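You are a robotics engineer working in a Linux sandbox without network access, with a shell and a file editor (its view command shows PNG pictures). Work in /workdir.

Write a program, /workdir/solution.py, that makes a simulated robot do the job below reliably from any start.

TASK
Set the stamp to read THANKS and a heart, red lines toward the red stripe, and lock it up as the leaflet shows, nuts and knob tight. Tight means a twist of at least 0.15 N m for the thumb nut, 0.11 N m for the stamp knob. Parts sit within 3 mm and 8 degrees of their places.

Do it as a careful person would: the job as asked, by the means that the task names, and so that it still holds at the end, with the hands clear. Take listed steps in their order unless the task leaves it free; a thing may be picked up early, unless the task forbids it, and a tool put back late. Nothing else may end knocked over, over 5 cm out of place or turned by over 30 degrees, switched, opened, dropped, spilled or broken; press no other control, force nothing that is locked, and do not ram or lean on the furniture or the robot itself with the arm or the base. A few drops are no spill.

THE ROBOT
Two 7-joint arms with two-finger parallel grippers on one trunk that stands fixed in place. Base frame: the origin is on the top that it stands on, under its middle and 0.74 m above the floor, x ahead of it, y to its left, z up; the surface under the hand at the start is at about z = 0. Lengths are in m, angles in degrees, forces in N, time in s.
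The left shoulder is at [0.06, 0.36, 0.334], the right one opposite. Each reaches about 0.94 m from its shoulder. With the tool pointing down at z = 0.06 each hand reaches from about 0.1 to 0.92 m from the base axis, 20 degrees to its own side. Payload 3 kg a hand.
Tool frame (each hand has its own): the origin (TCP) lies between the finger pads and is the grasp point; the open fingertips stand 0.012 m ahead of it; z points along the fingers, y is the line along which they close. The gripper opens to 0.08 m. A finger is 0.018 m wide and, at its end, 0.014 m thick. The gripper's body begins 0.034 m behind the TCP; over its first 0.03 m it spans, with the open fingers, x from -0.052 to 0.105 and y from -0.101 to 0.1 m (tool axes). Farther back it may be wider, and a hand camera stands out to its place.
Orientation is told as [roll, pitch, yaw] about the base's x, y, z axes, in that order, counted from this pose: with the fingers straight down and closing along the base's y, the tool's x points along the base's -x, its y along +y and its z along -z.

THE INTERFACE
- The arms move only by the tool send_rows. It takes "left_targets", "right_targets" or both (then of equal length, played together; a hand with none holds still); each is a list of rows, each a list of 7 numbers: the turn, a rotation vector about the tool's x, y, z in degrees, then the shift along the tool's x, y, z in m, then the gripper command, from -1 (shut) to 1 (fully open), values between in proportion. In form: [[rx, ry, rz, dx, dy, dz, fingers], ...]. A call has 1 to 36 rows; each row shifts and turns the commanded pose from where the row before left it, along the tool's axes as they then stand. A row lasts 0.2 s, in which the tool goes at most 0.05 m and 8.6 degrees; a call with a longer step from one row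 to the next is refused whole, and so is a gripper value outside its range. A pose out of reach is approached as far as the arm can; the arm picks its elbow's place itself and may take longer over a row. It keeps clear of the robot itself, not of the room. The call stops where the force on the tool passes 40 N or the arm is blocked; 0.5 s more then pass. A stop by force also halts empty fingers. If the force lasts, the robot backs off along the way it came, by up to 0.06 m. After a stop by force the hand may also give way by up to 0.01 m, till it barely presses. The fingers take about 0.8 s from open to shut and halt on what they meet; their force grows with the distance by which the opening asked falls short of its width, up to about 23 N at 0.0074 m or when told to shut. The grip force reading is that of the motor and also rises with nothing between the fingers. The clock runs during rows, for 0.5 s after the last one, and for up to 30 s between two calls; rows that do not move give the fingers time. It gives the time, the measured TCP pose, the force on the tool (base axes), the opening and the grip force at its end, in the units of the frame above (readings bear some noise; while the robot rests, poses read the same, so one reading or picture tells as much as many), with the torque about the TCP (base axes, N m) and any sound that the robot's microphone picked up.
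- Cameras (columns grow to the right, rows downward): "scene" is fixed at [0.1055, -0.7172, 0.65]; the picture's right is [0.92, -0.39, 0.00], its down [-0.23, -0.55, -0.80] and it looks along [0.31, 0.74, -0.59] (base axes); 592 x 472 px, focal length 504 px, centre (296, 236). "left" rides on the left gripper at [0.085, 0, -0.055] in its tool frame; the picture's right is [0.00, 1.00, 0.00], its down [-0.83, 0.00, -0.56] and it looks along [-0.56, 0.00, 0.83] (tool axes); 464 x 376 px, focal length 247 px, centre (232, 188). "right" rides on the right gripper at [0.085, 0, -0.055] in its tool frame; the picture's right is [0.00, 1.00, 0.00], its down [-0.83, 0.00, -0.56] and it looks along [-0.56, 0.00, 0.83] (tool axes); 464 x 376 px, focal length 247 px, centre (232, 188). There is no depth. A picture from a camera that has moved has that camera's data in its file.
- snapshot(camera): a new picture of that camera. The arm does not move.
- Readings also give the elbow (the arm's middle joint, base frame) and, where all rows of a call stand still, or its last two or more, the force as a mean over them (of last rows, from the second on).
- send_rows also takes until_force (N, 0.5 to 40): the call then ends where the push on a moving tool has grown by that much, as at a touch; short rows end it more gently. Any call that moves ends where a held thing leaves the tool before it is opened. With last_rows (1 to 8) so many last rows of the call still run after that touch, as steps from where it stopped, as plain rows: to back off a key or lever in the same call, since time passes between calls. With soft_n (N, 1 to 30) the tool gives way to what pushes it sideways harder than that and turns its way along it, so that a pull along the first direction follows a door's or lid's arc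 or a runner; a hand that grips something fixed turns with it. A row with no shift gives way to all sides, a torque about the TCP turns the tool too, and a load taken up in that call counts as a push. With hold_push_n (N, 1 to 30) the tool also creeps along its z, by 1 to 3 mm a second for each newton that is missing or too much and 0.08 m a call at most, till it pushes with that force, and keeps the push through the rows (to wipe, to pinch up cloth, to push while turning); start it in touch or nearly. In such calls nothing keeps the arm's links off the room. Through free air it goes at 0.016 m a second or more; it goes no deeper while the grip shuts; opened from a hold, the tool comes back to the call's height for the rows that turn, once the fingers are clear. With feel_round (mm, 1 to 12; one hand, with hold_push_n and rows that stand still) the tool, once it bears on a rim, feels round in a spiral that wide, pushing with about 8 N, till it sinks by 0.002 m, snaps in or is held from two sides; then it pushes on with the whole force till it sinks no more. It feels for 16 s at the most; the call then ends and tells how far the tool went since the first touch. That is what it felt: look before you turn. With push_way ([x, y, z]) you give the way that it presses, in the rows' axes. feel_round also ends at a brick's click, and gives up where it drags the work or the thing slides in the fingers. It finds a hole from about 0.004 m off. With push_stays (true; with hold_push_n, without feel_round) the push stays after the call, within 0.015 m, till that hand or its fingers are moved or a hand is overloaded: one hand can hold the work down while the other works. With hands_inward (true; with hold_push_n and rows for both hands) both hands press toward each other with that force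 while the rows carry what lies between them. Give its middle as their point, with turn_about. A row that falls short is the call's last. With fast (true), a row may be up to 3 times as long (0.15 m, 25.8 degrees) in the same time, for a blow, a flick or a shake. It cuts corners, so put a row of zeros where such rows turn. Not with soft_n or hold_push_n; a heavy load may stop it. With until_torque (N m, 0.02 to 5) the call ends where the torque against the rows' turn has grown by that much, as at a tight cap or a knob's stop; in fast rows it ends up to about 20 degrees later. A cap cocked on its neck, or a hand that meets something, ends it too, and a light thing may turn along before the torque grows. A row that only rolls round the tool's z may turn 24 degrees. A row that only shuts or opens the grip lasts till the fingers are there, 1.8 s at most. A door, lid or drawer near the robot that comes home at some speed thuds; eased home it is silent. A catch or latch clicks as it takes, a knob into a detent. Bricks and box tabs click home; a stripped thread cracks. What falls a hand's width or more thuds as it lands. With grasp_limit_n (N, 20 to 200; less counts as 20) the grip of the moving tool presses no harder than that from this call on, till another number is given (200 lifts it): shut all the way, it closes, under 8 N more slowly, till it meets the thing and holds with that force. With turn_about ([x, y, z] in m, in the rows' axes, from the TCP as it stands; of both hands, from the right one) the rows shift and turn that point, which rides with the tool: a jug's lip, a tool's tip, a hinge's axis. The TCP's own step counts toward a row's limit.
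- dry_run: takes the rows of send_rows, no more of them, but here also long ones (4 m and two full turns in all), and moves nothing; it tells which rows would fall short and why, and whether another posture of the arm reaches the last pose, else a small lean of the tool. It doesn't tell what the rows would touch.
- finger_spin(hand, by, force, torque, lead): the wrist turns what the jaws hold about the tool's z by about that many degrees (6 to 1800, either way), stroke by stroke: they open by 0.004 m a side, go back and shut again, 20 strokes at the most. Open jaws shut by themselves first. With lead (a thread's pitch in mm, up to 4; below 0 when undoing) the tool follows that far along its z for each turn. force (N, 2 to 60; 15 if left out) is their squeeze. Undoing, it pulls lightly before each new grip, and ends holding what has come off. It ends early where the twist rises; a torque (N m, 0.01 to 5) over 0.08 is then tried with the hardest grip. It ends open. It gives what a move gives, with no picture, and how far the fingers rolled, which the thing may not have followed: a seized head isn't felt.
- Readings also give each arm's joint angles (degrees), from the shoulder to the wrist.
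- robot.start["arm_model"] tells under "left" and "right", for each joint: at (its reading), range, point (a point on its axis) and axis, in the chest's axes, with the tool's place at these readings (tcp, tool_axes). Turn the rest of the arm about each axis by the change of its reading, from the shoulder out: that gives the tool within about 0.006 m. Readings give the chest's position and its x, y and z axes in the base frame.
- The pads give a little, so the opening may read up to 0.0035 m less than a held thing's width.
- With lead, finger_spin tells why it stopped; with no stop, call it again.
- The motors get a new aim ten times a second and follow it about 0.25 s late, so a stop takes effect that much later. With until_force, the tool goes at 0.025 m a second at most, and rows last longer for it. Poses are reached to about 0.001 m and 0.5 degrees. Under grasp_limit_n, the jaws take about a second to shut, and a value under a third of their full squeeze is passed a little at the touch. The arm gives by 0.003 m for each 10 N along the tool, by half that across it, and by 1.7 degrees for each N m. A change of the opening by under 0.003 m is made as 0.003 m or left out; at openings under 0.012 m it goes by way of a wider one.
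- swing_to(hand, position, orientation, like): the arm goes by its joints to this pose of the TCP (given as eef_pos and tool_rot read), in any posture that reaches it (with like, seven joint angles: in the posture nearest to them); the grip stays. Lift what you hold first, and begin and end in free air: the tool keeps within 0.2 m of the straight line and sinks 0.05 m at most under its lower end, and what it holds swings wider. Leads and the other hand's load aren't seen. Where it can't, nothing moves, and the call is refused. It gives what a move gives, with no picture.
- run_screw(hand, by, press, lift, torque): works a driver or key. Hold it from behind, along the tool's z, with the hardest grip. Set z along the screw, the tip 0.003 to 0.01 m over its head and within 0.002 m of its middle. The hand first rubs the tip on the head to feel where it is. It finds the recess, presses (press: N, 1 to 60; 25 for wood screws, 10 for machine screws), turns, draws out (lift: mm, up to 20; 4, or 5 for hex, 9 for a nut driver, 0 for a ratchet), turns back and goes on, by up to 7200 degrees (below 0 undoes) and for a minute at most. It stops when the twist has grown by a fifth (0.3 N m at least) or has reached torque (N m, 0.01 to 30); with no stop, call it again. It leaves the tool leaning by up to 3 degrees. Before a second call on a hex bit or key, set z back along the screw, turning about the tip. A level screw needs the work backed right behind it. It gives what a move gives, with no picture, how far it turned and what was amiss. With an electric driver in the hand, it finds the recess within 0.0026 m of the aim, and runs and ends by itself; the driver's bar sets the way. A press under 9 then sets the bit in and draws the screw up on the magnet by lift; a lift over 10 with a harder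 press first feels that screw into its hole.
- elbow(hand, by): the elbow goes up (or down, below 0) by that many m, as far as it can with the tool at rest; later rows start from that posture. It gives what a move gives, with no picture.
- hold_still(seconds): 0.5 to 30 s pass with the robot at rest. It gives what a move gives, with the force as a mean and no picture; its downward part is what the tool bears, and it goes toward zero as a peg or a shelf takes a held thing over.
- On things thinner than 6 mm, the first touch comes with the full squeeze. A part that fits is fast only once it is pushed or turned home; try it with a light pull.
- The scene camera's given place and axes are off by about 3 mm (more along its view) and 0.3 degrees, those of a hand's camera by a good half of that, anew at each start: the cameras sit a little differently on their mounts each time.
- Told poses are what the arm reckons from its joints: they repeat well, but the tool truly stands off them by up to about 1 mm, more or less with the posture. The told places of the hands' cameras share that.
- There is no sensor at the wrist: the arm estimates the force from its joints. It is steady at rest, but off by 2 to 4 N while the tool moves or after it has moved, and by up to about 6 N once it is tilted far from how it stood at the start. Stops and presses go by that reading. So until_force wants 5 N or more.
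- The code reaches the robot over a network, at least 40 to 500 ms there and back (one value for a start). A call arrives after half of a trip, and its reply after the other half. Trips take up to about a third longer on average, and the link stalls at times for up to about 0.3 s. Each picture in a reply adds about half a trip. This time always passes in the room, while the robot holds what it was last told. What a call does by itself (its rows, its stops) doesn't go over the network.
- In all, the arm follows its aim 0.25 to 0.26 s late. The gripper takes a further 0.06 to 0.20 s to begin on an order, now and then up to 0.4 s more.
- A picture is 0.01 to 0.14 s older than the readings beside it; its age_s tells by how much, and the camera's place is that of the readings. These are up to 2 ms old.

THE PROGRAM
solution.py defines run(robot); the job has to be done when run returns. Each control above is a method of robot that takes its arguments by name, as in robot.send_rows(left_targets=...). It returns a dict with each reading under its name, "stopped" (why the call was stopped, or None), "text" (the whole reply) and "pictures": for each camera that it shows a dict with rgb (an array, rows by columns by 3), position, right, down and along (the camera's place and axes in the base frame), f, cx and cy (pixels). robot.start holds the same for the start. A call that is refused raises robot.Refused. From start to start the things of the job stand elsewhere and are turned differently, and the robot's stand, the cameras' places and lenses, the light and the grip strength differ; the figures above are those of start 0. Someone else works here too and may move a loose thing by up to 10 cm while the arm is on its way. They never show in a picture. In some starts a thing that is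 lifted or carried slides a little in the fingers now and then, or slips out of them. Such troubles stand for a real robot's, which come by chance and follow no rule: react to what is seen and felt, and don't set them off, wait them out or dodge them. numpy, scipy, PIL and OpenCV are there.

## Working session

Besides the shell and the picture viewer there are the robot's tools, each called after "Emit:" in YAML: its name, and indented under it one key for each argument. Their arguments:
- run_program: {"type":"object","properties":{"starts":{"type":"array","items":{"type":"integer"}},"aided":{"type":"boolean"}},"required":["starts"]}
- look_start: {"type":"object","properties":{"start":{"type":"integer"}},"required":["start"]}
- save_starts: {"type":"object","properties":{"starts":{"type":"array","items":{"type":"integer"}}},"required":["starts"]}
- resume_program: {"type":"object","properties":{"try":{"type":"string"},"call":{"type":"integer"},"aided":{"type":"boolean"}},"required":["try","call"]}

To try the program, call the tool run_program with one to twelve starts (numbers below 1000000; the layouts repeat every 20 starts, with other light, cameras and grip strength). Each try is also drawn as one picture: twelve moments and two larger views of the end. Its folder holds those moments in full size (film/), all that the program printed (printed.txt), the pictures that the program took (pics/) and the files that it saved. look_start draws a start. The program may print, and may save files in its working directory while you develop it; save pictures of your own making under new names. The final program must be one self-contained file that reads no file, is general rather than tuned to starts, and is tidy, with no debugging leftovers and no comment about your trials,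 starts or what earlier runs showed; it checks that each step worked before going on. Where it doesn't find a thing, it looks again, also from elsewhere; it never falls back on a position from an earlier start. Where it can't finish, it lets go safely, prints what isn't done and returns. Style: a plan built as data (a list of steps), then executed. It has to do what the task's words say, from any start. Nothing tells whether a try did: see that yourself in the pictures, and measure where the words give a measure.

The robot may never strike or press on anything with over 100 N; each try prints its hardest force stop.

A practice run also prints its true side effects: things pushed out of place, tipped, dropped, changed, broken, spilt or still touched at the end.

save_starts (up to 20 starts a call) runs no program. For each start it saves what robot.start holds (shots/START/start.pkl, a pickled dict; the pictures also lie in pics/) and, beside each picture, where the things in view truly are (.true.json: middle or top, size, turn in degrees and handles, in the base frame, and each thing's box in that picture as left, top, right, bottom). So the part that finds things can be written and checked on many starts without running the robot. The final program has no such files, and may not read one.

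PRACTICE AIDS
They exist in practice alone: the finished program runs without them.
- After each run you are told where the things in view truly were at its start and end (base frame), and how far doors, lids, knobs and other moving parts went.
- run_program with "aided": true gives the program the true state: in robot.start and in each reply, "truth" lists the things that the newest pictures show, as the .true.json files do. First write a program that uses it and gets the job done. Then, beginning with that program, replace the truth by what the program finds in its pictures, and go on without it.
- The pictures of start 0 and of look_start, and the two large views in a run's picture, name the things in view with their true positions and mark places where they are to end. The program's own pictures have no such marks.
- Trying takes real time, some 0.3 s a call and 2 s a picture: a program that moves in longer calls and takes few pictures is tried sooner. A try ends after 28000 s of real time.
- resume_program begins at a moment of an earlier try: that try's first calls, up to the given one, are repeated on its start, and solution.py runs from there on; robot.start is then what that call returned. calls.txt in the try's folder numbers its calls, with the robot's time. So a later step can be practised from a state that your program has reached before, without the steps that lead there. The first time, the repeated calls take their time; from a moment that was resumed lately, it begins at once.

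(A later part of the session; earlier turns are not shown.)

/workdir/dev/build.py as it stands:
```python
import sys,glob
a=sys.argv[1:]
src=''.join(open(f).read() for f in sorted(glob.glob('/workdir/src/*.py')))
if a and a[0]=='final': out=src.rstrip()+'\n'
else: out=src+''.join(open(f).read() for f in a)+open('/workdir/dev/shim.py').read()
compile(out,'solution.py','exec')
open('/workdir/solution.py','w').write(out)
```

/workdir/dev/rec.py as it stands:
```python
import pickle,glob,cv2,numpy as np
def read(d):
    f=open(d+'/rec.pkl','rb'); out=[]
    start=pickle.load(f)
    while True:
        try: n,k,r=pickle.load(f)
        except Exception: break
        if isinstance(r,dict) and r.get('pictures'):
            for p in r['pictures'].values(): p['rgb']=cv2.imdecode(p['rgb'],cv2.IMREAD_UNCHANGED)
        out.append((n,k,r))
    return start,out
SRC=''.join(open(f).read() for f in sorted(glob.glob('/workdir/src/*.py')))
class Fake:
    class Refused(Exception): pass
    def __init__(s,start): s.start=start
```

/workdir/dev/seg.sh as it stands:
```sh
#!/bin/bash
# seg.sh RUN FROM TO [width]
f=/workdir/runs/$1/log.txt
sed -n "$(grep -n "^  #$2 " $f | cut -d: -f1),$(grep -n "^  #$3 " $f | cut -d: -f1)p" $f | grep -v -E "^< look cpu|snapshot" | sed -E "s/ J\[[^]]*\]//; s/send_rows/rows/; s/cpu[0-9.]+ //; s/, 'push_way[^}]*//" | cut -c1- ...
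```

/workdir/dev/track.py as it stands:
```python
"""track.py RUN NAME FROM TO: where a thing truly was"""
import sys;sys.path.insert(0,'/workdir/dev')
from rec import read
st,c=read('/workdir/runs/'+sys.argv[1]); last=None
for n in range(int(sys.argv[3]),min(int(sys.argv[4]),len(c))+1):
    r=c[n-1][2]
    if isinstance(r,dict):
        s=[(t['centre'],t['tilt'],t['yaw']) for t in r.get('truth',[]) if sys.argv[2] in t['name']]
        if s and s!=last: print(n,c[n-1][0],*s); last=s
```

```bash
cd /workdir && bash dev/seg.sh 030_start71 292 310 260; echo ....; bash dev/seg.sh 030_start71 385 425 260
```

```text
  #292 rows l t719 [0.3523,0.048,0.0977] [-0.1,-0.1,-151.8] F[1.3,-1.7,-0.8] w0.0798  
< shows_in_place True
done: tighten the left thumb nut
> do tighten the right thumb nut
  #294 swing_to l t725 [0.3764,-0.3051,0.0865] [-0.1,23.9,30.0] F[0.1,-2.8,2.1] w0.0798 dJ1  
< find nut@[0.336,-0.328,0.013]t0| thumb nut err(tool) [ 0.3 -0.1  0.7] tilt 0.0/0 yaw 0.2/35.0
> take nut tighten the right thumb nut
< choose_grip left cost1.9 open0.038 z0.0200 lean0
  #296 swing_to l t728 [0.335,-0.3282,0.0701] [0.1,0.0,0.1] F[0.3,0.1,0.2] w0.0798 dJ2  
  #298 rows l t732 [0.3357,-0.3272,0.0702] [0.1,0.1,0.2] F[0.6,0.8,1.4] w0.0378  
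  #299 rows l t733 [0.336,-0.3276,0.0551] [0.1,0.1,0.2] F[0.5,-0.5,1.5] w0.0378  
  #300 rows l t736 [0.3356,-0.3281,0.0204] [0.1,0.1,0.2] F[-0.1,0.1,2.0] w0.0378 {'until_force': 8} 
  #301 rows l t738 [0.3356,-0.3281,0.0205] [0.1,0.1,0.2] F[-0.2,0.2,2.2] w0.0227  
  hold support 0.88 moved [ 0.2  0.1 -0. ] 0.1deg
< look_at_hold [ 0.1  0.  14.5] ax[0.2 0.1] | thumb nut err(tool) [ 0.5 -0.   0.5] tilt 0.1/0 yaw 0.1/35.0
  #303 rows l t741 [0.3357,-0.328,0.0705] [0.1,0.1,0.2] F[2.0,-0.6,1.2] w0.0  ['stopped in row 9 (left hand): the held thing left the tool; the commanded pose is now the measured one']
tighten the right thumb nut: the left hand did not arrive: stopped in row 9 (left hand): the held thing left the tool; the commanded pose is now the measured one
> recover
  #304 rows l t742 [0.3357,-0.3282,0.0822] [0.1,0.1,0.2] F[1.7,-0.1,2.6] w0.0  
  #305 rows l t744 [0.3358,-0.3283,0.0821] [0.1,0.1,0.2] F[1.6,-0.1,2.7] w0.0801  
  #306 swing_to l t746 [0.3721,-0.3082,0.1736] [-0.1,23.8,30.0] F[1.3,-0.8,0.9] w0.0801 dJ1  
  #308 swing_to l t749 [0.3783,-0.3083,0.0862] [0.2,24.2,30.0] F[1.6,0.5,0.9] w0.0801 dJ0  
< find nut@[0.337,-0.331,0.013]t0| thumb nut err(tool) [-0.1  0.   0.5] tilt 0.0/0 yaw -0.0/15.0
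> take nut tighten the right thumb nut
< choose_grip left cost2.0 open0.038 z0.0200 lean0
  #310 swing_to l t753 [0.337,-0.3314,0.0699] [0.0,-0.1,-22.6] F[1.6,0.0,1.1] w0.0801 dJ2  
....
  #385 rows l t1047 [0.2877,-0.2598,0.0595] [-0.1,-25.0,-120.4] F[0.2,-1.4,-0.3] w0.0479  
  #386 rows l t1051 [0.2876,-0.2595,0.0254] [-0.1,-25.0,-120.4] F[0.5,1.7,3.6] w0.0479 {'until_force': 8} 
  #387 rows l t1052 [0.2876,-0.2595,0.0254] [-0.1,-25.0,-120.4] F[0.5,1.7,3.5] w0.0322  
  hold support 0.82 moved [-1.2  0.   0.6] 0.7deg
< look_at_hold [-27.4   0.   22.8] ax[51.7  0. ] | stamp knob err(tool) [-1.2 -0.5  0.2] tilt 76.7/74 yaw 61.7/180.0
  #389 rows l t1056 [0.2875,-0.2594,0.0744] [-0.1,-25.0,-120.4] F[1.5,-0.8,2.0] w0.0322  
  hold support 0.78 moved [0.1 0.  0. ] 0.2deg
< look_at_hold [-27.4   0.   22.8] ax[51.9  0.1] | stamp knob err(tool) [-1.1 -0.6  0.2] tilt 76.9/74 yaw 61.8/180.0
> set_down 
  #391 swing_to l t1060 [0.2881,-0.2581,0.066] [0.3,5.0,-56.6] F[2.7,-0.5,1.1] w0.0 dJ50  ['stopped (left hand): the held thing left the tool; the commanded pose is now the measured one']
tighten the knob: the left arm did not arrive: stopped (left hand): the held thing left the tool; the commanded pose is now the measured one
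> recover
  #392 rows l t1061 [0.2859,-0.2588,0.0833] [0.2,4.9,-56.9] F[1.3,-2.9,0.3] w0.0  
  #393 rows l t1062 [0.2863,-0.2589,0.0828] [0.3,4.8,-57.0] F[0.9,-0.6,-0.5] w0.0801  
  #394 swing_to l t1064 [0.33,-0.2588,0.1738] [-0.1,24.1,-0.2] F[0.9,-0.2,-0.2] w0.0801 dJ0  
  #396 swing_to l t1067 [0.3183,-0.2135,0.1016] [-0.2,24.0,-0.1] F[0.3,-2.8,0.7] w0.0801 dJ1  
< find knob@[0.27,-0.215,0.029]t174| stamp knob err(tool) [ 0.4 -0.7 -0.6] tilt 174.4/173 yaw 179.9/129.0
> take knob tighten the knob
< choose_grip left cost9.4 open0.048 z0.0227 lean30
  #398 swing_to l t1094 [0.2704,-0.214,0.0724] [0.1,-30.1,-90.0] F[0.7,-1.7,0.8] w0.0801 dJ3  
  #400 rows l t1099 [0.2704,-0.2141,0.0727] [0.0,-30.0,-89.8] F[-0.8,0.2,0.7] w0.0479  
  #401 rows l t1100 [0.2702,-0.2144,0.0579] [0.0,-30.1,-89.8] F[-0.1,-1.6,2.5] w0.0479  
  #402 rows l t1103 [0.27,-0.2133,0.0227] [0.0,-30.0,-89.8] F[0.4,-0.1,3.0] w0.0479 {'until_force': 8} 
  #403 rows l t1104 [0.27,-0.2133,0.0226] [0.0,-30.0,-89.8] F[0.4,-0.1,2.9] w0.0322  
  hold support 0.70 moved [ 0.5 -0.1 -0.3] 0.2deg
< look_at_hold [-16.5  -0.8 -22.8] ax[35.5  1.4] | stamp knob err(tool) [-0.4 -0.3 -0.6] tilt 174.3/173 yaw 179.9/129.0
  #405 rows l t1108 [0.2696,-0.2135,0.0725] [0.0,-30.0,-89.8] F[2.1,-0.4,-0.4] w0.0322  
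  hold support 0.82 moved [ 0.7 -0.2  1.2] 0.3deg
< look_at_hold [-15.8  -1.  -21.6] ax[35.5  1.7] | stamp knob err(tool) [1.  0.3 0.3] tilt 174.2/173 yaw 179.8/129.0
> set_down 
  #407 swing_to l t1111 [0.2428,-0.2409,0.0877] [-31.0,13.1,-37.9] F[-0.3,-0.4,0.1] w0.0322 dJ0  
  #408 swing_to l t1113 [0.2163,-0.2682,0.0737] [-0.3,54.5,1.5] F[0.5,-0.4,0.5] w0.0322 dJ0  
  hold support 0.79 moved [-1.4 -0.1  1. ] 0.4deg
< look_at_hold [-17.3  -1.1 -20.6] ax[35.6  2.1] | stamp knob err(tool) [-0.6 -0.3  1.5] tilt 89.9/89 yaw -90.4/-89.0
  #410 rows l t1115 [0.2168,-0.2681,0.0758] [-0.4,54.4,1.9] F[0.3,-0.3,-1.7] w0.0322  
  #411 rows l t1117 [0.216,-0.2685,0.0328] [-0.4,54.4,1.9] F[-1.1,0.9,0.3] w0.0322 {'until_force': 10} 
  #412 rows l t1120 [0.216,-0.2685,0.0245] [-0.4,54.4,1.9] F[-2.0,0.0,1.3] w0.0322 {'until_force': 5} 
  #413 rows l t1121 [0.216,-0.2685,0.0246] [-0.4,54.4,1.9] F[-2.0,0.0,1.4] w0.0483  
  #414 rows l t1124 [0.2158,-0.2685,0.0857] [-0.4,54.4,1.9] F[0.7,-0.6,0.1] w0.0483  
  #415 rows l t1125 [0.2158,-0.2685,0.086] [-0.4,54.4,1.9] F[0.8,-0.7,0.1] w0.0801  
  #416 swing_to l t1126 [0.2681,-0.2696,0.0962] [-0.3,24.0,-0.1] F[1.9,-2.5,1.6] w0.0801 dJ0  
< find knob@[0.226,-0.275,0.023]t91| stamp knob err(tool) [ 0.7  0.2 -1.5] tilt 90.5/75 yaw -83.3/-77.0
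> take knob tighten the knob
< choose_grip left cost10.4 open0.048 z0.0225 lean10
  #418 swing_to l t1134 [0.2412,-0.2731,0.0845] [-17.0,0.8,-87.7] F[-0.1,-2.1,0.4] w0.0801 dJ1  
  #419 swing_to l t1136 [0.2142,-0.2756,0.0729] [0.0,-9.8,-173.1] F[1.3,-0.7,1.8] w0.0801 dJ2  
tighten the knob: the knob is no longer where it was
> recover
  #421 rows l t1138 [0.2139,-0.2761,0.0828] [0.0,-9.9,-173.0] F[1.1,-1.4,1.1] w0.0801  
  #422 rows l t1139 [0.2138,-0.2761,0.0827] [-0.1,-9.9,-173.0] F[1.0,-1.4,1.1] w0.0801  
  #423 swing_to l t1144 [0.2744,-0.2765,0.0956] [-0.3,24.2,-0.1] F[1.6,-1.6,0.6] w0.0801 dJ2  
< find knob@[0.226,-0.275,0.022]t76| stamp knob err(tool) [ 0.4  0.1 -0.6] tilt 76.0/75 yaw -174.7/-77.0
> take knob tighten the knob
< choose_grip left cost5.8 open0.048 z0.0246 lean10
  #425 swing_to l t1153 [0.2144,-0.2758,0.0738] [0.1,-10.2,-173.5] F[1.0,-1.8,1.0] w0.0801 dJ0  
```

```bash
cd /workdir && cat src/a_head.py src/d_arm.py src/i_plan.py
```

```text
"""Sets a letter stamp to THANKS and a heart and locks it up.

The hand cameras find the parts, which are then fitted with models of their edges.
Every part is moved by the same means: choose an arm and a grip that are clear at both
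ends, look again from close by, take it, measure it in the fingers, seat it, check it.
Lengths are in m; poses are 4 x 4 matrices in the base frame.
"""
import itertools
from contextlib import suppress
from dataclasses import dataclass, field, replace
from functools import cache, cached_property, partial

import cv2
import numpy as np
from scipy import ndimage
from scipy.spatial import ConvexHull
from scipy.spatial.transform import Rotation


# ---------------------------------------------------------------- moving an arm

PARKED = np.array([-35.0, -25.0, 0.0, 140.0, 0.0, 65.0, -35.0])


class Setback(Exception):
    """Something did not go as planned; the step may be tried again."""


class NotFound(Exception):
    """Something that the job needs is nowhere to be seen."""


class Arm:
    """One arm with its gripper and camera."""

    def __init__(self, robot, name, readings):
        self.robot, self.name, self.readings = robot, name, readings
        self.chain = Chain(robot.start["arm_model"][name], np.array(readings["chest position"]))
        self.other = None
        self.aim, self.opening = self.tool, self.width
        self.load = np.zeros((0, 3))
        self.random = np.random.default_rng(0)
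        self.mount = self.told_mount = inverse(self.tool) @ told_pose(robot.start["pictures"][name])
        self.pad_offsets, self.dead_ends = [], []

    def reading(self, what):
        return np.array(self.readings[f"{self.name}_{what}"], float)

    @property
    def tool(self):
        turn = Rotation.from_euler("xyz", self.reading("tool_rot"), degrees=True).as_matrix()
        return pose(self.reading("eef_pos"), turn @ DOWNWARD)

    @property
    def joints(self):
        return self.reading("joint angles")

    @property
    def width(self):
        return float(self.reading("width"))

    def call(self, control, **arguments):
        reply = getattr(self.robot, control)(**arguments)
        self.readings.update(reply)
        return reply

    def look(self):
        picture = self.robot.snapshot(camera=self.name)["pictures"][self.name]
        if len(self.pad_offsets) < 3 and self.width > 0.07:
            self.calibrate(View(picture, self.tool, self.told_mount, self.width))
        return View(picture, self.tool, self.mount, self.width)

    def calibrate(self, view):
        """Corrects the camera's place on the hand by where it sees the finger pads."""
        guesses = [shifted(view.tool, far * view.camera[:3, 2]) for far in np.linspace(-0.01, 0.01, 41)]
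        at, support = search(pads_shape(view.opening), guesses, view, 0.005, leeway(4, 0.001), level=False, margin=0)
        if support > 0.7:
            self.pad_offsets.append(apply(inverse(view.tool), at[:3, 3]))
            self.mount = shifted(self.told_mount, -np.median(self.pad_offsets, axis=0))

    # -- short moves along a line

    def line(self, goal, step=0.03, rests=0, **options):
        """Moves along a straight line; tells why it stopped, or None."""
        shift = goal[:3, 3] - self.aim[:3, 3]
        turn = Rotation.from_matrix(self.aim[:3, :3].T @ goal[:3, :3]).as_rotvec()
        count = int(np.ceil(max(1, np.linalg.norm(shift) / step, np.linalg.norm(turn) / 0.13)))
        count = min(count, 36 - rests)
        fingers = float(np.clip(self.opening / 0.04 - 1, -1, 1))
        rows = []
        for i in range(count):
            axes = self.aim[:3, :3] @ Rotation.from_rotvec(turn * i / count).as_matrix()
            rows.append(np.r_[np.degrees(turn) / count, shift @ axes / count, fingers].tolist())
        rows += [[0.0] * 6 + [fingers]] * rests
        reply = self.call("send_rows", **{f"{self.name}_targets": rows}, **options)
        distance, turned = gap(self.tool, goal)
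        if reply["stopped"] or "hold_push_n" in options:
            self.aim = self.tool
            return reply["stopped"]
        if distance > 0.004 or turned > 2:
            self.aim = self.tool
            self.dead_ends.append(self.joints)
            return "fell short"
        self.aim = goal
        return None

    def move(self, goal, **options):
        stopped = self.line(goal, **options)
        if stopped:
            raise Setback(f"the {self.name} hand did not arrive: {stopped}")

    def centre_on(self, goal):
        """Moves gently to a pose close by, and again if an earlier push has left the arm's aim off."""
        if self.line(goal, step=0.002, rests=1, until_force=15) or gap(self.tool, goal)[0] > 0.0012:
            self.aim = self.tool
            self.move(goal, step=0.002, rests=1, until_force=15)

    def rise(self, by):
        self.move(shifted(self.aim, by * UP), step=0.015)

    def grip(self, opening):
        self.opening = opening
        self.line(self.aim)

    # -- postures and long moves

    def room(self, joints, solids):
        """Clearance of the links from the room and the robot, for each posture."""
        balls, plinths = self.chain.balls(joints), [self.chain.plinth, self.other.chain.plinth]
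        links, ends, roots = (LINK_OF > 0) & (LINK_OF < 5), LINK_OF > 2, LINK_OF < 2

        def apart(mine, theirs, their_radii):
            d = np.linalg.norm(balls[:, mine, None] - theirs[:, None], axis=-1)
            return (d - RADII[mine, None] - their_radii).min((1, 2))

        return np.min([
            (clearance(solids, balls[:, links], 0.12) - RADII[links]).min(1),
            (clearance(plinths, balls[:, ends], 0.12, table=False) - RADII[ends]).min(1),
            apart(ends, balls[:, roots], RADII[roots]),
            apart(LINK_OF > 0, self.other.chain.balls(PARKED), RADII),
            np.linalg.norm(balls[:, WRIST_BALL] - self.other.chain.shoulder, axis=1) - WRIST_FROM_SHOULDER], axis=0)

    def postures(self, tool, solids, near=None):
        """Clear postures for a pose with their costs, the best first."""
        joints = self.chain.solve(tool)
        if not len(joints):
            return joints, np.zeros(0)
        room = self.room(joints, solids)
        failures = np.zeros(len(joints))
        for dead_end in self.dead_ends:
            distance, turned = gap(tool, self.chain.tool(dead_end))
            failures += (np.abs(joints - dead_end).max(1) < 20) | (distance < 0.05 and turned < 7)
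        cost = self.chain.strain(joints) + 40 * np.maximum(0, 0.03 - room) + 3 * failures
        if near is not None:
            cost += (((joints - near) / (150, 100, 150, 150, 150, 150, 500)) ** 2).sum(1)
        order = np.argsort(cost)
        order = order[(room[order] > 0.005) & (failures[order] < 3)]
        return joints[order], cost[order]

    def posture(self, tools, solids, near=None):
        """The best posture for the first pose from which the others lie close by, and its cost."""
        first, costs = self.postures(tools[0], solids, near)
        for tool in tools[1:]:
            others, other_costs = self.postures(tool, solids) if len(first) else (first, costs)
            if not len(others):
                return None, np.inf
            change = np.abs(first[:, None] - others).max(2)
            costs = costs + (other_costs / 2 + np.where(change < 22, change / 40, np.inf)).min(1)
        if not len(first) or not np.isfinite(costs.min()):
            return None, np.inf
        return first[costs.argmin()], float(costs.min())

    def leg_rise(self, start, end, solids):
        """How high the tool rises between two postures, or None if that way is not clear."""
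        count = int(np.abs(end - start).max() / 2.5) + 4
        joints = np.linspace(start, end, count)
        axes, origins = (part[:, 5] for part in self.chain.frames(joints))
        straight = np.linspace(origins[0], origins[-1], count)
        if (np.linalg.norm(origins - straight, axis=1).max() > 0.16
                or origins[:, 2].min() < min(origins[0, 2], origins[-1, 2]) - 0.035):
            return None
        points = np.vstack([hand_points(self.width), self.load])[::2]
        hand = clearance(solids, origins[:, None] + points @ axes.transpose(0, 2, 1)).min(1)
        for room, wanted in ((hand, 0.012), (self.room(joints, solids), 0.005)):
            if room.min() < min(wanted, min(room[0], room[-1]) - 0.002):
                return None
        return origins[:, 2].max()

    def drawn_to(self, joints, place, direction):
        """A posture near the given one that has the tool near a place and a direction."""
        for _ in range(8):
            axes, origins = self.chain.frames(np.vstack([joints, joints + np.eye(7)]))
            state = np.hstack([origins[:, 5] * (0.4, 0.4, 1), 0.05 * axes[:, 5, :, 2]])
            slope = (state[1:] - state[0]).T
            miss = np.r_[place * (0.4, 0.4, 1), 0.05 * direction] - state[0]
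            joints = joints + slope.T @ np.linalg.solve(slope @ slope.T + 1e-6 * np.eye(6), miss)
            joints = np.clip(joints, self.chain.low + 5, self.chain.high - 5)
        return joints

    def routes(self, end, solids):
        """Clear chains of postures from here to the end: low and direct ones first."""
        start = self.joints
        a, b = self.chain.tool(start), self.chain.tool(end)
        low, high = max(a[2, 3], b[2, 3]) + 0.03, max(a[2, 3] + 0.01, b[2, 3] + 0.15)
        if not len(self.load):
            low = high = np.inf

        def between(legs, lift):
            return [self.drawn_to(start + t * (end - start),
                                  (1 - t) * a[:3, 3] + t * b[:3, 3] + lift * UP,
                                  unit((1 - t) * a[:3, 2] + t * b[:3, 2]))
                    for t in np.arange(1, legs) / legs]

        def over(lift):
            return [self.drawn_to(q, m[:3, 3] + lift * UP, m[:3, 2]) for q, m in ((start, a), (end, b))]

        def ways():
            for legs, lift in ((1, 0), (2, 0), (2, 0.015), (3, 0.015), (4, 0.015)):
                yield between(legs, lift), low
            for lift in (0.03, 0.06, 0.12, 0.2):
                up, down = over(lift)
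                for legs in (1, 2, 3):
                    yield between(legs, lift), high
                    yield [up] + between(legs, lift) + [down], high
            for spread in np.linspace(8, 45, 150):
                middle = between(2, 0.1)[0] + self.random.normal(0, spread, 7)
                middle = np.clip(middle, self.chain.low + 8, self.chain.high - 8)
                up, down = over(0.08)
                yield [up, middle, down], high

        for stops, ceiling in ways():
            chain = [start] + stops + [end]
            rises = (self.leg_rise(p, q, solids) for p, q in zip(chain, chain[1:]))
            if all(rise is not None and rise < ceiling for rise in rises):
                yield chain[1:]

    def swing(self, joints, tool=None):
        tool = self.chain.tool(joints) if tool is None else tool
        turn = Rotation.from_matrix(tool[:3, :3] @ DOWNWARD).as_euler("xyz", degrees=True)
        reply = self.call("swing_to", hand=self.name, position=tool[:3, 3].tolist(),
                          orientation=turn.tolist(), like=joints.tolist())
        if reply["stopped"] or gap(self.tool, tool)[0] > 0.005:
            self.aim = self.tool
            raise Setback(f"the {self.name} arm did not arrive: {reply['stopped']}")
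        self.aim = tool

    def travel(self, end, solids, tool=None):
        """Goes through free air to a posture."""
        for attempt in range(5):
            route = next(itertools.islice(self.routes(end, solids), 2 * attempt, None), None)
            if route is None:
                break
            try:
                for joints in route[:-1]:
                    self.swing(joints)
                return self.swing(end, tool)
            except self.robot.Refused:
                continue
        raise self.dead_end(end, f"the {self.name} arm finds no clear way")

    def dead_end(self, joints, reason):
        """A setback that counts against a posture when the next one is chosen."""
        self.dead_ends.append(joints)
        return Setback(reason)



# ---------------------------------------------------------------- the plan

@dataclass
class Step:
    """A part and its place in the frame's axes."""
    title: str
    shape: Shape
    place: tuple
    entry: float
    glyph: str = None
    thread: float = 0.0
    torque: float = 0.0

    def suits(self, thing):
        return thing.shape is self.shape and (self.glyph is None or thing.glyph == self.glyph)


LEAD = 0.001
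# entry: how far above its place the part first meets the stamp; thread: how far it then screws down.
PLAN = [
    *(Step(f"set the {glyph} block", BLOCK, (x / 1000, 0, 0), entry=0.014, glyph=glyph)
      for glyph, x in zip([*"THANKS", HEART], WINDOWS)),
    Step("lay the plate over the studs", PLATE, (0, 0, 0.03), entry=0.015),
    *(Step(f"tighten the {side} thumb nut", NUT, (x / 1000, 0, 0.042), entry=0.003, thread=0.006, torque=0.24)
      for side, x in zip(("left", "right"), STUDS)),
    Step("tighten the knob", KNOB, (0, 0, 0.044), entry=0.003, thread=0.006, torque=0.2)]
```

```bash
cd /workdir && cat src/k_job.py
```

```text
# ---------------------------------------------------------------- doing the job

FAR, CLOSE, LAST_LOOK = 0.26, 0.16, 0.026
FIRST_LOOKS = [(0.33, 0.0), (0.3, 0.15), (0.3, -0.15), (0.3, 0.3), (0.3, -0.3), (0.38, 0.07), (0.38, -0.07)]
# Where the camera is aimed, in the frame's axes: over the board, and then all round it.
SURVEY = [(0, -0.13), (-0.19, -0.13), (-0.38, -0.13), (-0.38, 0.05), (-0.19, 0.05),
          (0, 0.05), (0.19, 0.05), (0.38, 0.05), (0.38, -0.13), (0.19, -0.13)]
WIDER_SURVEY = list(itertools.product((-0.57, -0.45, -0.28, -0.1, 0.1, 0.28, 0.45, 0.57), (-0.22, -0.04, 0.13)))
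ATTEMPTS = 24


class Job:
    """Carries out the plan with one arm at a time, while the other is parked."""

    def __init__(self, robot):
        readings = dict(robot.start)
        self.arms = [Arm(robot, name, readings) for name in ("left", "right")]
        self.arms[0].other, self.arms[1].other = self.arms[::-1]
        self.bench = Bench([arm.chain.plinth for arm in self.arms])
        self.arm = self.held = self.hold = self.grip = self.last_place = None
        self.destinations = []

    # -- moving and looking

    def park(self):
        if self.arm:
            self.arm.travel(PARKED, self.bench.solids())
            self.arm = None

    def go(self, reach, rise=0.0):
        if self.arm is not reach.arm:
            self.park()
            self.arm = reach.arm
        self.arm.travel(reach.posture, self.bench.solids(self.held), shifted(reach.tool, rise * UP))

    def best_reach(self, options_of, rise=0.0):
        """The best of the poses open to either arm; the one at work is preferred."""
        found = [reached(arm, options_of(arm), self.bench.solids(), rise, arm.joints) for arm in self.arms]
        return min(filter(None, found), key=lambda reach: reach.cost + 1.5 * (reach.arm is not self.arm), default=None)

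    def look(self):
        view = self.look_at_hold() if self.held else self.arm.look()
        self.bench.notice(view)
        return view

    def look_at_hold(self, is_lifted=True):
        view = self.arm.look()
        self.check_width()
        hold, support = measured_hold(self.held.shape, self.hold, view, self.bench.screens(self.held), is_lifted)
        if support < 0.4:
            raise Setback(f"the {self.held.shape.name} is not to be made out in the fingers")
        self.carry(hold)
        return view

    def look_at(self, point, distance, side=UP):
        """Takes a view of a point, or gives None if neither camera gets there."""
        for _ in range(2):
            reach = self.best_reach(lambda arm: viewpoints(arm.mount, point, distance, side, self.bench.solids()))
            if reach is None:
                return None
            try:
                self.go(reach)
                return self.look()
            except Setback as setback:
                print(f"looking round: {setback}")

    def survey(self):
        for self.arm in self.arms:
            self.arm.grip(OPEN)
            self.arm.rise(max(0.0, 0.33 - self.arm.tool[2, 3]))
            self.park()
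        for x, y in FIRST_LOOKS:
            if self.bench.frame is None:
                self.look_at(np.array([x, y, 0.0]), 0.3)
        if self.bench.frame is None:
            raise NotFound("the frame is not to be found")
        for x, y in SURVEY:
            self.look_at(apply(self.bench.frame, (x, y, 0)), FAR)

    # -- finding parts

    def unread_blocks(self):
        return [thing for thing in self.bench.things if thing.shape is BLOCK and thing.is_loose and not thing.sharpness]

    def searches(self, step, offsets):
        """Ways to look for a step's part, from where it was last seen outward: (point, distance, side)."""
        places, tried = [apply(self.bench.frame, (x, y, 0)) for x, y in offsets], []
        if self.last_place is not None:
            yield self.last_place, FAR, UP
            places.sort(key=lambda place: np.linalg.norm(place - self.last_place))
        for place in places:
            while step.glyph and (blocks := [block for block in self.unread_blocks() if block not in tried]):
                tried.append(blocks[0])
                yield blocks[0].middle, CLOSE, unit(blocks[0].at[:3, 2] + 1.05 * UP)
            yield place, FAR, UP

    def seen_closely(self, thing):
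        """Looks at a thing from close by; it is forgotten if it doesn't show."""
        self.last_place = thing.middle
        view = self.look_at(thing.middle, CLOSE) or self.look_at(thing.middle, FAR)
        if thing in self.bench.things and thing.last_view is not view:
            self.bench.things.remove(thing)
        return thing in self.bench.things

    def find(self, step):
        """The thing that a step calls for; failing that, a block whose label can't be seen."""
        home = apply(self.bench.frame, step.place)
        for offsets in (SURVEY, WIDER_SURVEY):
            for way in itertools.chain(self.searches(step, offsets), [None]):
                for _ in range(4):
                    things = [thing for thing in self.bench.things if thing.is_loose and step.suits(thing)]
                    thing = min(things, key=lambda thing: np.linalg.norm(thing.middle - home), default=None)
                    if thing and self.seen_closely(thing) and step.suits(thing):
                        return thing
                if way:
                    self.look_at(*way)
            for thing in self.unread_blocks() if step.glyph else []:
                if self.seen_closely(thing) and (step.suits(thing) or thing in self.unread_blocks()):
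                    return thing
        raise NotFound(f"no {step.shape.name} for it is to be found")

    # -- taking

    def choose_grip(self, thing, step):
        """The arm and grip with which a thing gets nearest to its place."""
        self.destinations = destinations(self.arms, self.bench, thing, step)
        for skews, destination in itertools.product([(0,), (-15, 15), (-30, 30)], self.destinations):
            ways = transfers(self.arms, thing, destination, self.bench.solids(thing), skews)
            best = min(itertools.islice(ways, 10), default=None,
                       key=lambda way: way.cost + 0.5 * (way.arm is not self.arm) + way.arm.random.uniform(0, 0.3))
            if best:
                return best
        raise Setback(f"no hand gets at the {thing.shape.name}")

    def take(self, thing, step):
        planned, expected = self.choose_grip(thing, step), thing.at
        self.go(planned, HOVER)
        self.look()
        if thing not in self.bench.things or apart(thing.shape, thing.at, expected) > 0.006:
            raise Setback(f"the {thing.shape.name} is no longer where it was")
        arm, options = self.arm, [grip for grip in grips(thing, self.bench.solids(), [planned.skew])
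                                  if grip.width == planned.width and gap(grip.tool, planned.tool)[1] < 9]
        if not options:
            raise arm.dead_end(arm.joints, f"the chosen grip on the {thing.shape.name} is not clear")
        self.grip = min(options, key=lambda grip: gap(grip.tool, planned.tool)[1] + grip.cost / 10)
        arm.opening = self.grip.opening
        arm.move(shifted(self.grip.tool, HOVER * UP), rests=3)
        arm.move(shifted(self.grip.tool, 0.035 * UP), step=0.008)
        if stopped := arm.line(self.grip.tool, step=0.003, rests=1, until_force=8):
            if gap(arm.tool, self.grip.tool)[0] > 0.003:
                raise arm.dead_end(arm.joints, f"the fingers do not get down to the {thing.shape.name}: {stopped}")
            arm.rise(0.001)
        arm.grip(0.0)
        if not self.grips_right():
            arm.grip(self.grip.opening)
            raise arm.dead_end(arm.joints, f"the fingers missed the {thing.shape.name}")
        self.held, thing.is_loose = thing, False
        self.carry(pinched(thing, arm.tool, self.grip.width))
        self.look_at_hold(is_lifted=False)
        arm.move(shifted(arm.aim, HOVER * UP), step=0.006)

    def grips_right(self):
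        return -0.0045 < self.arm.width - self.grip.width < 0.0025

    def check_width(self):
        if not self.grips_right():
            raise Setback(f"the {self.held.shape.name} has slipped")

    def carry(self, hold):
        self.hold, self.held.at = hold, self.arm.tool @ hold
        self.arm.load = apply(hold, self.held.shape.skin)

    # -- putting

    def let_go(self, opening):
        thing = self.held
        thing.at, thing.doubt, thing.is_loose = self.arm.tool @ self.hold, 0.003, True
        self.held, self.arm.load, self.last_place = None, np.zeros((0, 3)), thing.middle
        self.arm.grip(opening)

    def withdraw(self):
        """Lifts the hand clear of everything and, if it is empty, opens it."""
        lowest = apply(self.arm.tool, np.vstack([hand_points(self.arm.width), self.arm.load]))[:, 2].min()
        tops = floor(self.bench.low_solids(t for t in self.bench.things if t is not self.held),
                     self.arm.tool[None, :3, 3], 0.01)
        self.arm.move(shifted(self.arm.aim, max(0.0, max(0.07, tops[0] + 0.025) - lowest) * UP), step=0.008)
        if not self.held:
            self.arm.grip(OPEN)

    def deliver(self, step, may_seat):
        """Takes the held thing to its place or, failing that, to an open spot; tells if it is in place."""
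        self.look()
        solids = self.bench.solids(self.held)
        for destination in self.destinations[0 if may_seat else 1:]:
            reach = reached(self.arm, destination(self.hold, self.grip.opening), solids, HOVER, self.arm.joints)
            if reach:
                self.seat(step, reach) if reach.is_seat else self.set_down(reach)
                return reach.is_seat
        self.put_back()
        return False

    def set_down(self, reach):
        arm, target = self.arm, reach.tool @ self.hold
        self.go(reach, HOVER)
        self.look()
        tool, outline = target @ inverse(self.hold), apply(target, self.held.shape.skin)
        if (hand_room(tool, reach.opening, self.bench.solids(self.held)) < 0
                or clearance(self.bench.obstacles(self.held), outline, table=False).min() < 0.005):
            raise Setback("the open spot is no longer clear")
        arm.move(shifted(tool, HOVER * UP))
        arm.move(shifted(tool, 0.008 * UP), step=0.006, until_force=10)
        if arm.line(shifted(tool, -0.001 * UP), step=0.001, rests=1, until_force=5):
            arm.rise(0.0006)
        self.let_go(reach.opening)
        self.withdraw()

    def put_back(self):
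        """Sets the held thing down where it was taken from."""
        arm = self.arm
        reach = reached(arm, [replace(self.grip, opening=arm.width)], self.bench.solids(self.held), HOVER, arm.joints)
        if reach:
            self.go(reach, HOVER)
        arm.line(shifted(arm.aim, (self.grip.tool[2, 3] - arm.aim[2, 3]) * UP), step=0.002, until_force=6)
        self.let_go(self.grip.opening)
        self.withdraw()

    def seat(self, step, reach):
        """Lowers the held part into its window or onto its studs, and lets go of it there."""
        arm, bench, tool = self.arm, self.bench, reach.tool
        place = inverse(bench.frame) @ tool @ self.hold
        self.go(reach, HOVER)
        for height in (HOVER, LAST_LOOK):
            arm.move(shifted(tool, height * UP), step=0.008, rests=1)
            view = self.look()
            bench.refit_frame(view, step.place)
            if step.shape is KNOB:
                bench.frame = shifted(bench.frame, bench.stud_offset(view))
            tool = bench.frame @ place @ inverse(self.hold)
            if (angle(tool[:3, 2], -UP) > SEATING_LEAN + 5
                    or hand_room(tool, reach.opening, bench.solids(self.held)) < 0):
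                raise Setback(f"the {step.shape.name} has slid too far in the fingers")
            if height == HOVER:
                arm.move(shifted(tool, height * UP))
        arm.move(shifted(tool, (step.entry + 0.004) * UP), step=0.004, rests=1)
        arm.line(shifted(tool, -0.001 * UP), step=0.001, rests=1, until_force=6)
        is_high = arm.tool[2, 3] > tool[2, 3] + step.entry / 3
        if is_high or step.thread:
            down = (-UP @ arm.aim[:3, :3]).tolist()
            arm.line(arm.aim, rests=2, hold_push_n=6, feel_round=4 if is_high else 2, push_way=down)
        self.check_width()
        if arm.tool[2, 3] > tool[2, 3] + max(0.002, step.entry / 3):
            raise Setback(f"the {step.shape.name} does not go home")
        self.let_go(reach.opening)

    def screw_down(self, step):
        """Turns a part that rests on its stud till it is tight."""
        purchase = GRIPS[step.shape]
        centre = apply(self.bench.frame, step.place) + max(0.014, purchase.height) * UP
        if np.linalg.norm(self.arm.tool[:3, 3] - centre) > 0.015:
            options = [Reach(0, tool_pose(centre, yaw), purchase.width + 0.012) for yaw in range(0, 360, 30)]
            reach = self.best_reach(lambda arm: options, HOVER)
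            if reach is None:
                raise Setback(f"no hand gets at the {step.shape.name}")
            self.go(reach, HOVER)
            self.arm.grip(reach.opening)
        arm, advance, stopped = self.arm, 0.0, None
        for _ in range(6):
            arm.centre_on(tool_pose(centre - min(advance, step.thread) * UP, heading(-arm.aim[:3, 0])))
            reply = arm.call("finger_spin", hand=arm.name, by=1800, lead=1000 * LEAD, torque=step.torque)
            arm.aim, arm.opening, stopped = arm.tool, arm.width, reply["stopped"]
            advance += LEAD * reply.get("fingers rolled", 0) / 360
            if stopped:
                break
        if "torque" not in (stopped or ""):
            raise Setback(f"the {step.shape.name} does not tighten: {stopped}")

    # -- checking

    def shows_in_place(self, step, view, depths):
        """Whether a view shows a step's part in its place, screwed down by one of the depths."""
        home = self.bench.frame @ pose(step.place)
        near = [thing for thing in self.bench.things if thing.is_loose and thing.shape is step.shape
                and np.linalg.norm(thing.middle - apply(home, step.shape.middle)) < 0.012]
        screens = self.bench.screens(near[0] if near else None)
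        for at in (shifted(home, -depth * UP) for depth in depths):
            seen, support = fit(step.shape, at, view, leeway(0.7, (1, 1, 2)), screens, (5, 3, 2, 1.2))
            is_there = support > 0.45 and apart(step.shape, seen, at) < 0.0025 and looks_like(step.shape, seen, view)
            if is_there and step.glyph:
                reading = read_label(view, seen, screens)
                is_there = reading is not None and reading[0] == step.glyph and reading[1][0, 0] > 0.5
            if is_there:
                self.bench.things = [thing for thing in self.bench.things if thing not in near]
                self.bench.things.append(Thing(step.shape, at, 0.001, step.glyph, sharpness=1.0))
                return True
        return False

    def is_in_place(self, step, depths):
        """Looks at a step's place from where the hand is and, in doubt, from two other sides."""
        if self.shows_in_place(step, self.arm.look(), depths):
            return True
        middle = apply(self.bench.frame, step.place + step.shape.middle)
        for side in ((0.5, -0.3, 1), (-0.5, -0.3, 1)):
            view = self.look_at(middle, CLOSE, unit(self.bench.frame[:3, :3] @ side))
            if view and self.shows_in_place(step, view, depths):
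                return True
        return False

    def may_be_in_place(self, step):
        """Whether the part was last known at its place, so that it may have stayed there."""
        return (self.last_place is not None and not self.held
                and np.linalg.norm((self.last_place - apply(self.bench.frame, step.place))[:2]) < 0.012)

    def secure(self, step):
        """Tightens a part that is in place, checks it by eye, and counts it as fixed."""
        if step.thread:
            self.screw_down(step)
        self.withdraw()
        if not self.is_in_place(step, [step.thread]):
            raise Setback(f"the {step.shape.name} does not sit as it should")
        self.bench.things[-1].is_loose = False

    # -- whole steps

    def recover(self):
        """Gets the hand into free air after a setback, and notes a lost part."""
        if self.held and self.arm.width < self.grip.width / 2:
            self.last_place = self.arm.tool[:3, 3] * (1, 1, 0)
            self.bench.things.remove(self.held)
            self.held, self.arm.load = None, np.zeros((0, 3))
        if self.arm:
            with suppress(Setback):
                self.withdraw()

    def do(self, step):
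        self.last_place, failures = None, 0
        for arm in self.arms:
            arm.dead_ends.clear()
        for _ in range(ATTEMPTS):
            try:
                if self.may_be_in_place(step) and self.is_in_place(step, np.linspace(0, step.thread, 3)):
                    return self.secure(step)
                if not self.held:
                    self.take(self.find(step), step)
                    failures = 0
                if failures > 2:
                    self.put_back()
                elif self.deliver(step, may_seat=failures < 2):
                    return self.secure(step)
            except Setback as setback:
                print(f"{step.title}: {setback}")
                failures += 1
                self.recover()
        raise Setback("it failed too often")

    def finish(self):
        """Leaves the hands empty and clear."""
        for _ in range(3):
            try:
                if self.held:
                    self.put_back()
                return self.park()
            except Setback as setback:
                print(f"clearing the hands: {setback}")
                self.recover()


def run(robot):
    job, undone = Job(robot), list(PLAN)
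    try:
        job.survey()
        while undone:
            job.do(undone[0])
            print(f"done: {undone.pop(0).title}")
    except (Setback, NotFound, robot.Refused) as reason:
        print(f"stopped: {reason}")
        print("not done: " + "; ".join(step.title for step in undone))
    finally:
        job.finish()
```

```bash
cd /workdir && for s in 71 73 74 76 77; do echo == $s; grep -v '^done' runs/030_start$s/printed.txt | cut -c1-200 | head -8; done; for s in 71 72 73 74 75 76 77 78 79 88 89 90; do echo -n "$s: $(grep -c '^done' runs/030_start$s/printed.txt) "; done; echo; python3 dev/track.py 030_start73 'letter k' 100 430 | tail -3;  python3 dev/track.py 030_start73 'letter s' 100 430 | tail -3; python3 dev/track.py 030_start88 'letter n' 100 430 | tail -3
```

```text
== 71
== 73
== 74
== 76
== 77
71: 0 72: 0 73: 0 74: 0 75: 0 76: 0 77: 0 78: 0 79: 0 88: 0 89: 0 90: 0 
370 finger_spin ([0.352, -0.059, 0.021], 0, -90.0)
413 send_rows ([0.352, -0.06, 0.021], 0, -90.0)
420 finger_spin ([0.352, -0.059, 0.021], 0, -90.0)
326 finger_spin ([0.353, -0.081, 0.021], 0, -91.0)
363 send_rows ([0.353, -0.081, 0.021], 0, -90.0)
370 finger_spin ([0.352, -0.081, 0.021], 0, -90.0)
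409 finger_spin ([0.403, 0.11, 0.021], 0, -90.0)
411 finger_spin ([0.404, 0.11, 0.021], 0, -90.0)
413 finger_spin ([0.403, 0.109, 0.021], 0, -90.0)
```

```bash
cd /workdir && bash dev/seg.sh 030_start76 55 70 240; echo ...; bash dev/seg.sh 030_start77 40 82 200
```

```text
  #55 rows r t120 [0.4032,0.0732,0.082] [-0.5,0.0,90.3] F[-1.6,0.6,-0.3] w0.0797  
< shows_in_place True
done: set the T block
> do set the H block
  #57 swing_to r t124 [0.2926,0.2198,0.0938] [0.1,23.9,0.0] F[-0.8,1.7,-0.4] w0.0797 dJ0  
< find H@[0.248,0.222,0.021]t0| letter h block err(tool) [0.2 0.4 0.1] tilt 0.0/0 yaw -45.0/-45.0
> take block set the H block
< choose_grip right cost1.8 open0.032 z0.0350 lean0
  #59 swing_to r t129 [0.2479,0.2226,0.085] [-0.1,0.2,45.3] F[-0.6,0.3,-0.3] w0.0797 dJ1  
  #61 rows r t133 [0.2472,0.2216,0.0847] [0.0,0.2,45.1] F[-1.4,-0.6,-0.2] w0.0317  
  #62 rows r t134 [0.2473,0.2222,0.0698] [-0.1,0.3,45.1] F[-0.8,1.6,0.0] w0.0317  
  #63 rows r t137 [0.2476,0.2223,0.0351] [0.0,0.3,45.1] F[-0.5,1.8,0.1] w0.0317 {'until_force': 8} 
  #64 rows r t139 [0.2476,0.2223,0.0352] [0.0,0.2,45.1] F[-0.5,1.8,0.0] w0.0  
  #65 rows r t140 [0.2476,0.2223,0.0351] [0.0,0.2,45.1] F[-0.5,1.8,0.2] w0.032  
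set the H block: the fingers missed the block
> recover
  #66 rows r t142 [0.2474,0.2221,0.0819] [0.0,0.1,45.1] F[-0.4,1.9,-0.9] w0.032  
  #67 rows r t143 [0.2474,0.2223,0.0818] [0.0,0.1,45.1] F[-0.5,2.0,-0.7] w0.0799  
  #68 swing_to r t145 [0.2915,0.2192,0.0942] [0.2,23.9,0.0] F[-0.7,2.8,-0.6] w0.0799 dJ0  
  #70 swing_to r t148 [0.2871,0.2203,0.194] [0.0,24.0,0.0] F[-1.6,3.3,0.3] w0.0799 dJ0  
...
  #40 rows r t104 [0.4599,0.1516,0.035] [-0.1,20.1,152.4] F[1.7,-1.3,1.9] w0.0325 {'until_force': 8} ['head pan, tilt: [2.6, 64.2]']
  #41 rows r t106 [0.46,0.1516,0.0351] [-0.1,20.1,152.4] F[1.7,-1.2,1.8] w0.0171  ['head pan, tilt: [2.6, 64.2]']
  hold support 0.69 moved [0.5 0.  0.2] 0.2deg
< look_at_hold [-9.3  0.  27.6] ax[20.1 -0.2] | letter t block err(tool) [ 0.5 -0.6  0.2] tilt 0.1/0 yaw -117.6/-117.0
  #43 rows r t109 [0.4595,0.151,0.0858] [-0.1,20.1,152.4] F[0.1,-1.6,-1.3] w0.0171  ['head pan, tilt: [2.6, 64.2]']
  hold support 0.66 moved [-0.1  0.  -0.1] 0.3deg
< look_at_hold [-9.3  0.  27.5] ax[19.8 -0.1] | letter t block err(tool) [ 0.4  0.2 -0.6] tilt 0.3/0 yaw -117.6/-118.0
> set_down 
  #45 swing_to r t115 [0.3813,0.1756,0.0858] [0.0,5.2,74.9] F[0.9,-0.7,0.2] w0.0171 dJ1  ['head pan, tilt: [2.6, 64.2]']
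  #46 swing_to r t118 [0.303,0.201,0.0858] [-0.2,19.9,0.4] F[0.1,-0.6,0.8] w0.0171 dJ0  ['head pan, tilt: [2.6, 64.2]']
  hold support 0.80 moved [-0.  0. -0.] 0.1deg
< look_at_hold [-9.4  0.  27.5] ax[19.7 -0.1] | letter t block err(tool) [ 0.7 -0.1 -0.5] tilt 0.2/0 yaw 90.4/90.0
  #48 rows r t120 [0.3029,0.2009,0.0856] [-0.2,19.8,-0.1] F[0.4,-0.4,1.2] w0.0171  ['head pan, tilt: [2.6, 64.2]']
  #49 rows r t122 [0.3033,0.2009,0.0591] [-0.2,19.8,-0.1] F[-0.4,0.6,0.6] w0.0 {'until_force': 10} ['head pan, tilt: [2.6, 64.2]', 'stopped in row 5 (right hand): the held thing left the tool; the com
set the T block: the right hand did not arrive: stopped in row 5 (right hand): the held thing left the tool; the commanded pose is now the measured one
> recover
  #50 rows r t124 [0.3038,0.2006,0.0839] [-0.2,19.8,-0.1] F[-0.9,-1.1,-0.7] w0.0  ['head pan, tilt: [2.6, 64.2]']
  #51 rows r t125 [0.3032,0.2009,0.0837] [-0.2,19.9,-0.1] F[-0.7,-1.0,-0.2] w0.08  ['head pan, tilt: [2.6, 64.2]']
  #52 swing_to r t127 [0.3426,0.2,0.1766] [0.0,24.0,-0.1] F[-0.2,0.5,-0.3] w0.08 dJ0  ['head pan, tilt: [2.6, 64.2]']
  #54 swing_to r t131 [0.3559,0.1999,0.0978] [0.0,24.2,0.0] F[-0.9,0.0,1.5] w0.08 dJ0  ['head pan, tilt: [2.6, 64.2]']
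  #56 swing_to r t135 [0.261,0.1993,0.1824] [0.1,23.9,-0.1] F[-0.5,0.0,1.0] w0.08 dJ0  ['head pan, tilt: [2.6, 64.2]']
  #58 swing_to r t140 [0.4421,0.1996,0.1824] [-0.1,24.3,0.1] F[-1.6,-0.5,0.0] w0.08 dJ2  ['head pan, tilt: [2.6, 64.2]']
  #60 swing_to r t145 [0.2824,0.3554,0.1736] [-0.1,34.0,-30.3] F[-1.6,-1.0,0.3] w0.08 dJ1  ['head pan, tilt: [2.6, 64.2]']
  #62 swing_to r t150 [0.2578,0.0292,0.183] [0.1,24.0,29.9] F[0.1,1.0,1.3] w0.08 dJ2  ['head pan, tilt: [2.6, 64.2]']
  #64 swing_to r t159 [0.3821,0.3573,0.1831] [-0.2,23.9,-120.2] F[-0.2,-1.7,-1.0] w0.08 dJ2  ['head pan, tilt: [2.6, 64.2]']
  #66 swing_to r t167 [0.4371,0.0288,0.1825] [-0.1,23.9,29.9] F[0.0,-0.4,2.0] w0.08 dJ1  ['head pan, tilt: [2.6, 64.2]']
  #68 swing_to r t173 [0.2434,-0.1461,0.1829] [-0.1,24.0,60.0] F[1.4,-0.6,0.6] w0.08 dJ0  ['head pan, tilt: [2.6, 64.2]']
  #70 swing_to r t177 [0.4427,-0.1812,0.1822] [0.0,24.0,-0.3] F[-0.8,1.2,0.2] w0.08 dJ9  ['head pan, tilt: [2.6, 64.2]']
  #72 swing_to r t181 [0.3199,-0.3702,0.1581] [0.2,43.8,0.3] F[-0.6,-0.6,-0.2] w0.08 dJ3  ['head pan, tilt: [2.6, 64.2]']
  #74 swing_to r t184 [0.4423,-0.3704,0.1828] [-0.1,24.3,0.1] F[-0.7,-1.1,-0.3] w0.08 dJ1  ['head pan, tilt: [2.6, 64.2]']
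  #76 swing_to r t189 [0.4048,-0.0855,0.1376] [-0.7,25.1,0.7] F[-0.3,-1.0,1.4] w0.08 dJ1  ['head pan, tilt: [2.6, 64.2]']
  #77 swing_to r t192 [0.3655,0.1986,0.0918] [-0.2,24.0,0.3] F[0.2,-1.5,1.3] w0.08 dJ1  ['head pan, tilt: [2.6, 64.2]']
< find block@[0.321,0.201,0.015]t90| letter t block err(tool) [-0.2  0.6 -0.1] tilt 90.0/90 yaw 9.9/90.0
> take block set the T block
< choose_grip right cost10.9 open0.032 z0.0230 lean30
  #79 swing_to r t200 [0.3354,0.2006,0.0724] [0.2,-29.8,-179.5] F[-0.4,-1.1,0.9] w0.08 dJ2  ['head pan, tilt: [2.6, 64.2]']
set the T block: the block is no longer where it was
> recover
  #81 rows r t202 [0.3353,0.2007,0.0857] [0.1,-29.7,-179.5] F[0.2,-0.5,-1.3] w0.08  ['head pan, tilt: [2.6, 64.2]']
  #82 rows r t203 [0.3353,0.2008,0.0856] [0.1,-29.7,-179.5] F[0.2,-0.3,-1.2] w0.08  ['head pan, tilt: [2.6, 64.2]']
```

```bash
cd /workdir && python3 dev/build.py final && cp -r src /tmp/src_031 && cp solution.py /tmp/solution_031.py && python3 -m py_compile solution.py && wc solution.py && grep -n -E 'truth|open\(|pickle|print\(' solution.py
```

```text
 1914 10857 90558 solution.py
1601:                print(f"looking round: {setback}")
1886:                print(f"{step.title}: {setback}")
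1899:                print(f"clearing the hands: {setback}")
1909:            print(f"done: {undone.pop(0).title}")
1911:        print(f"stopped: {reason}")
1912:        print("not done: " + "; ".join(step.title for step in undone))
```

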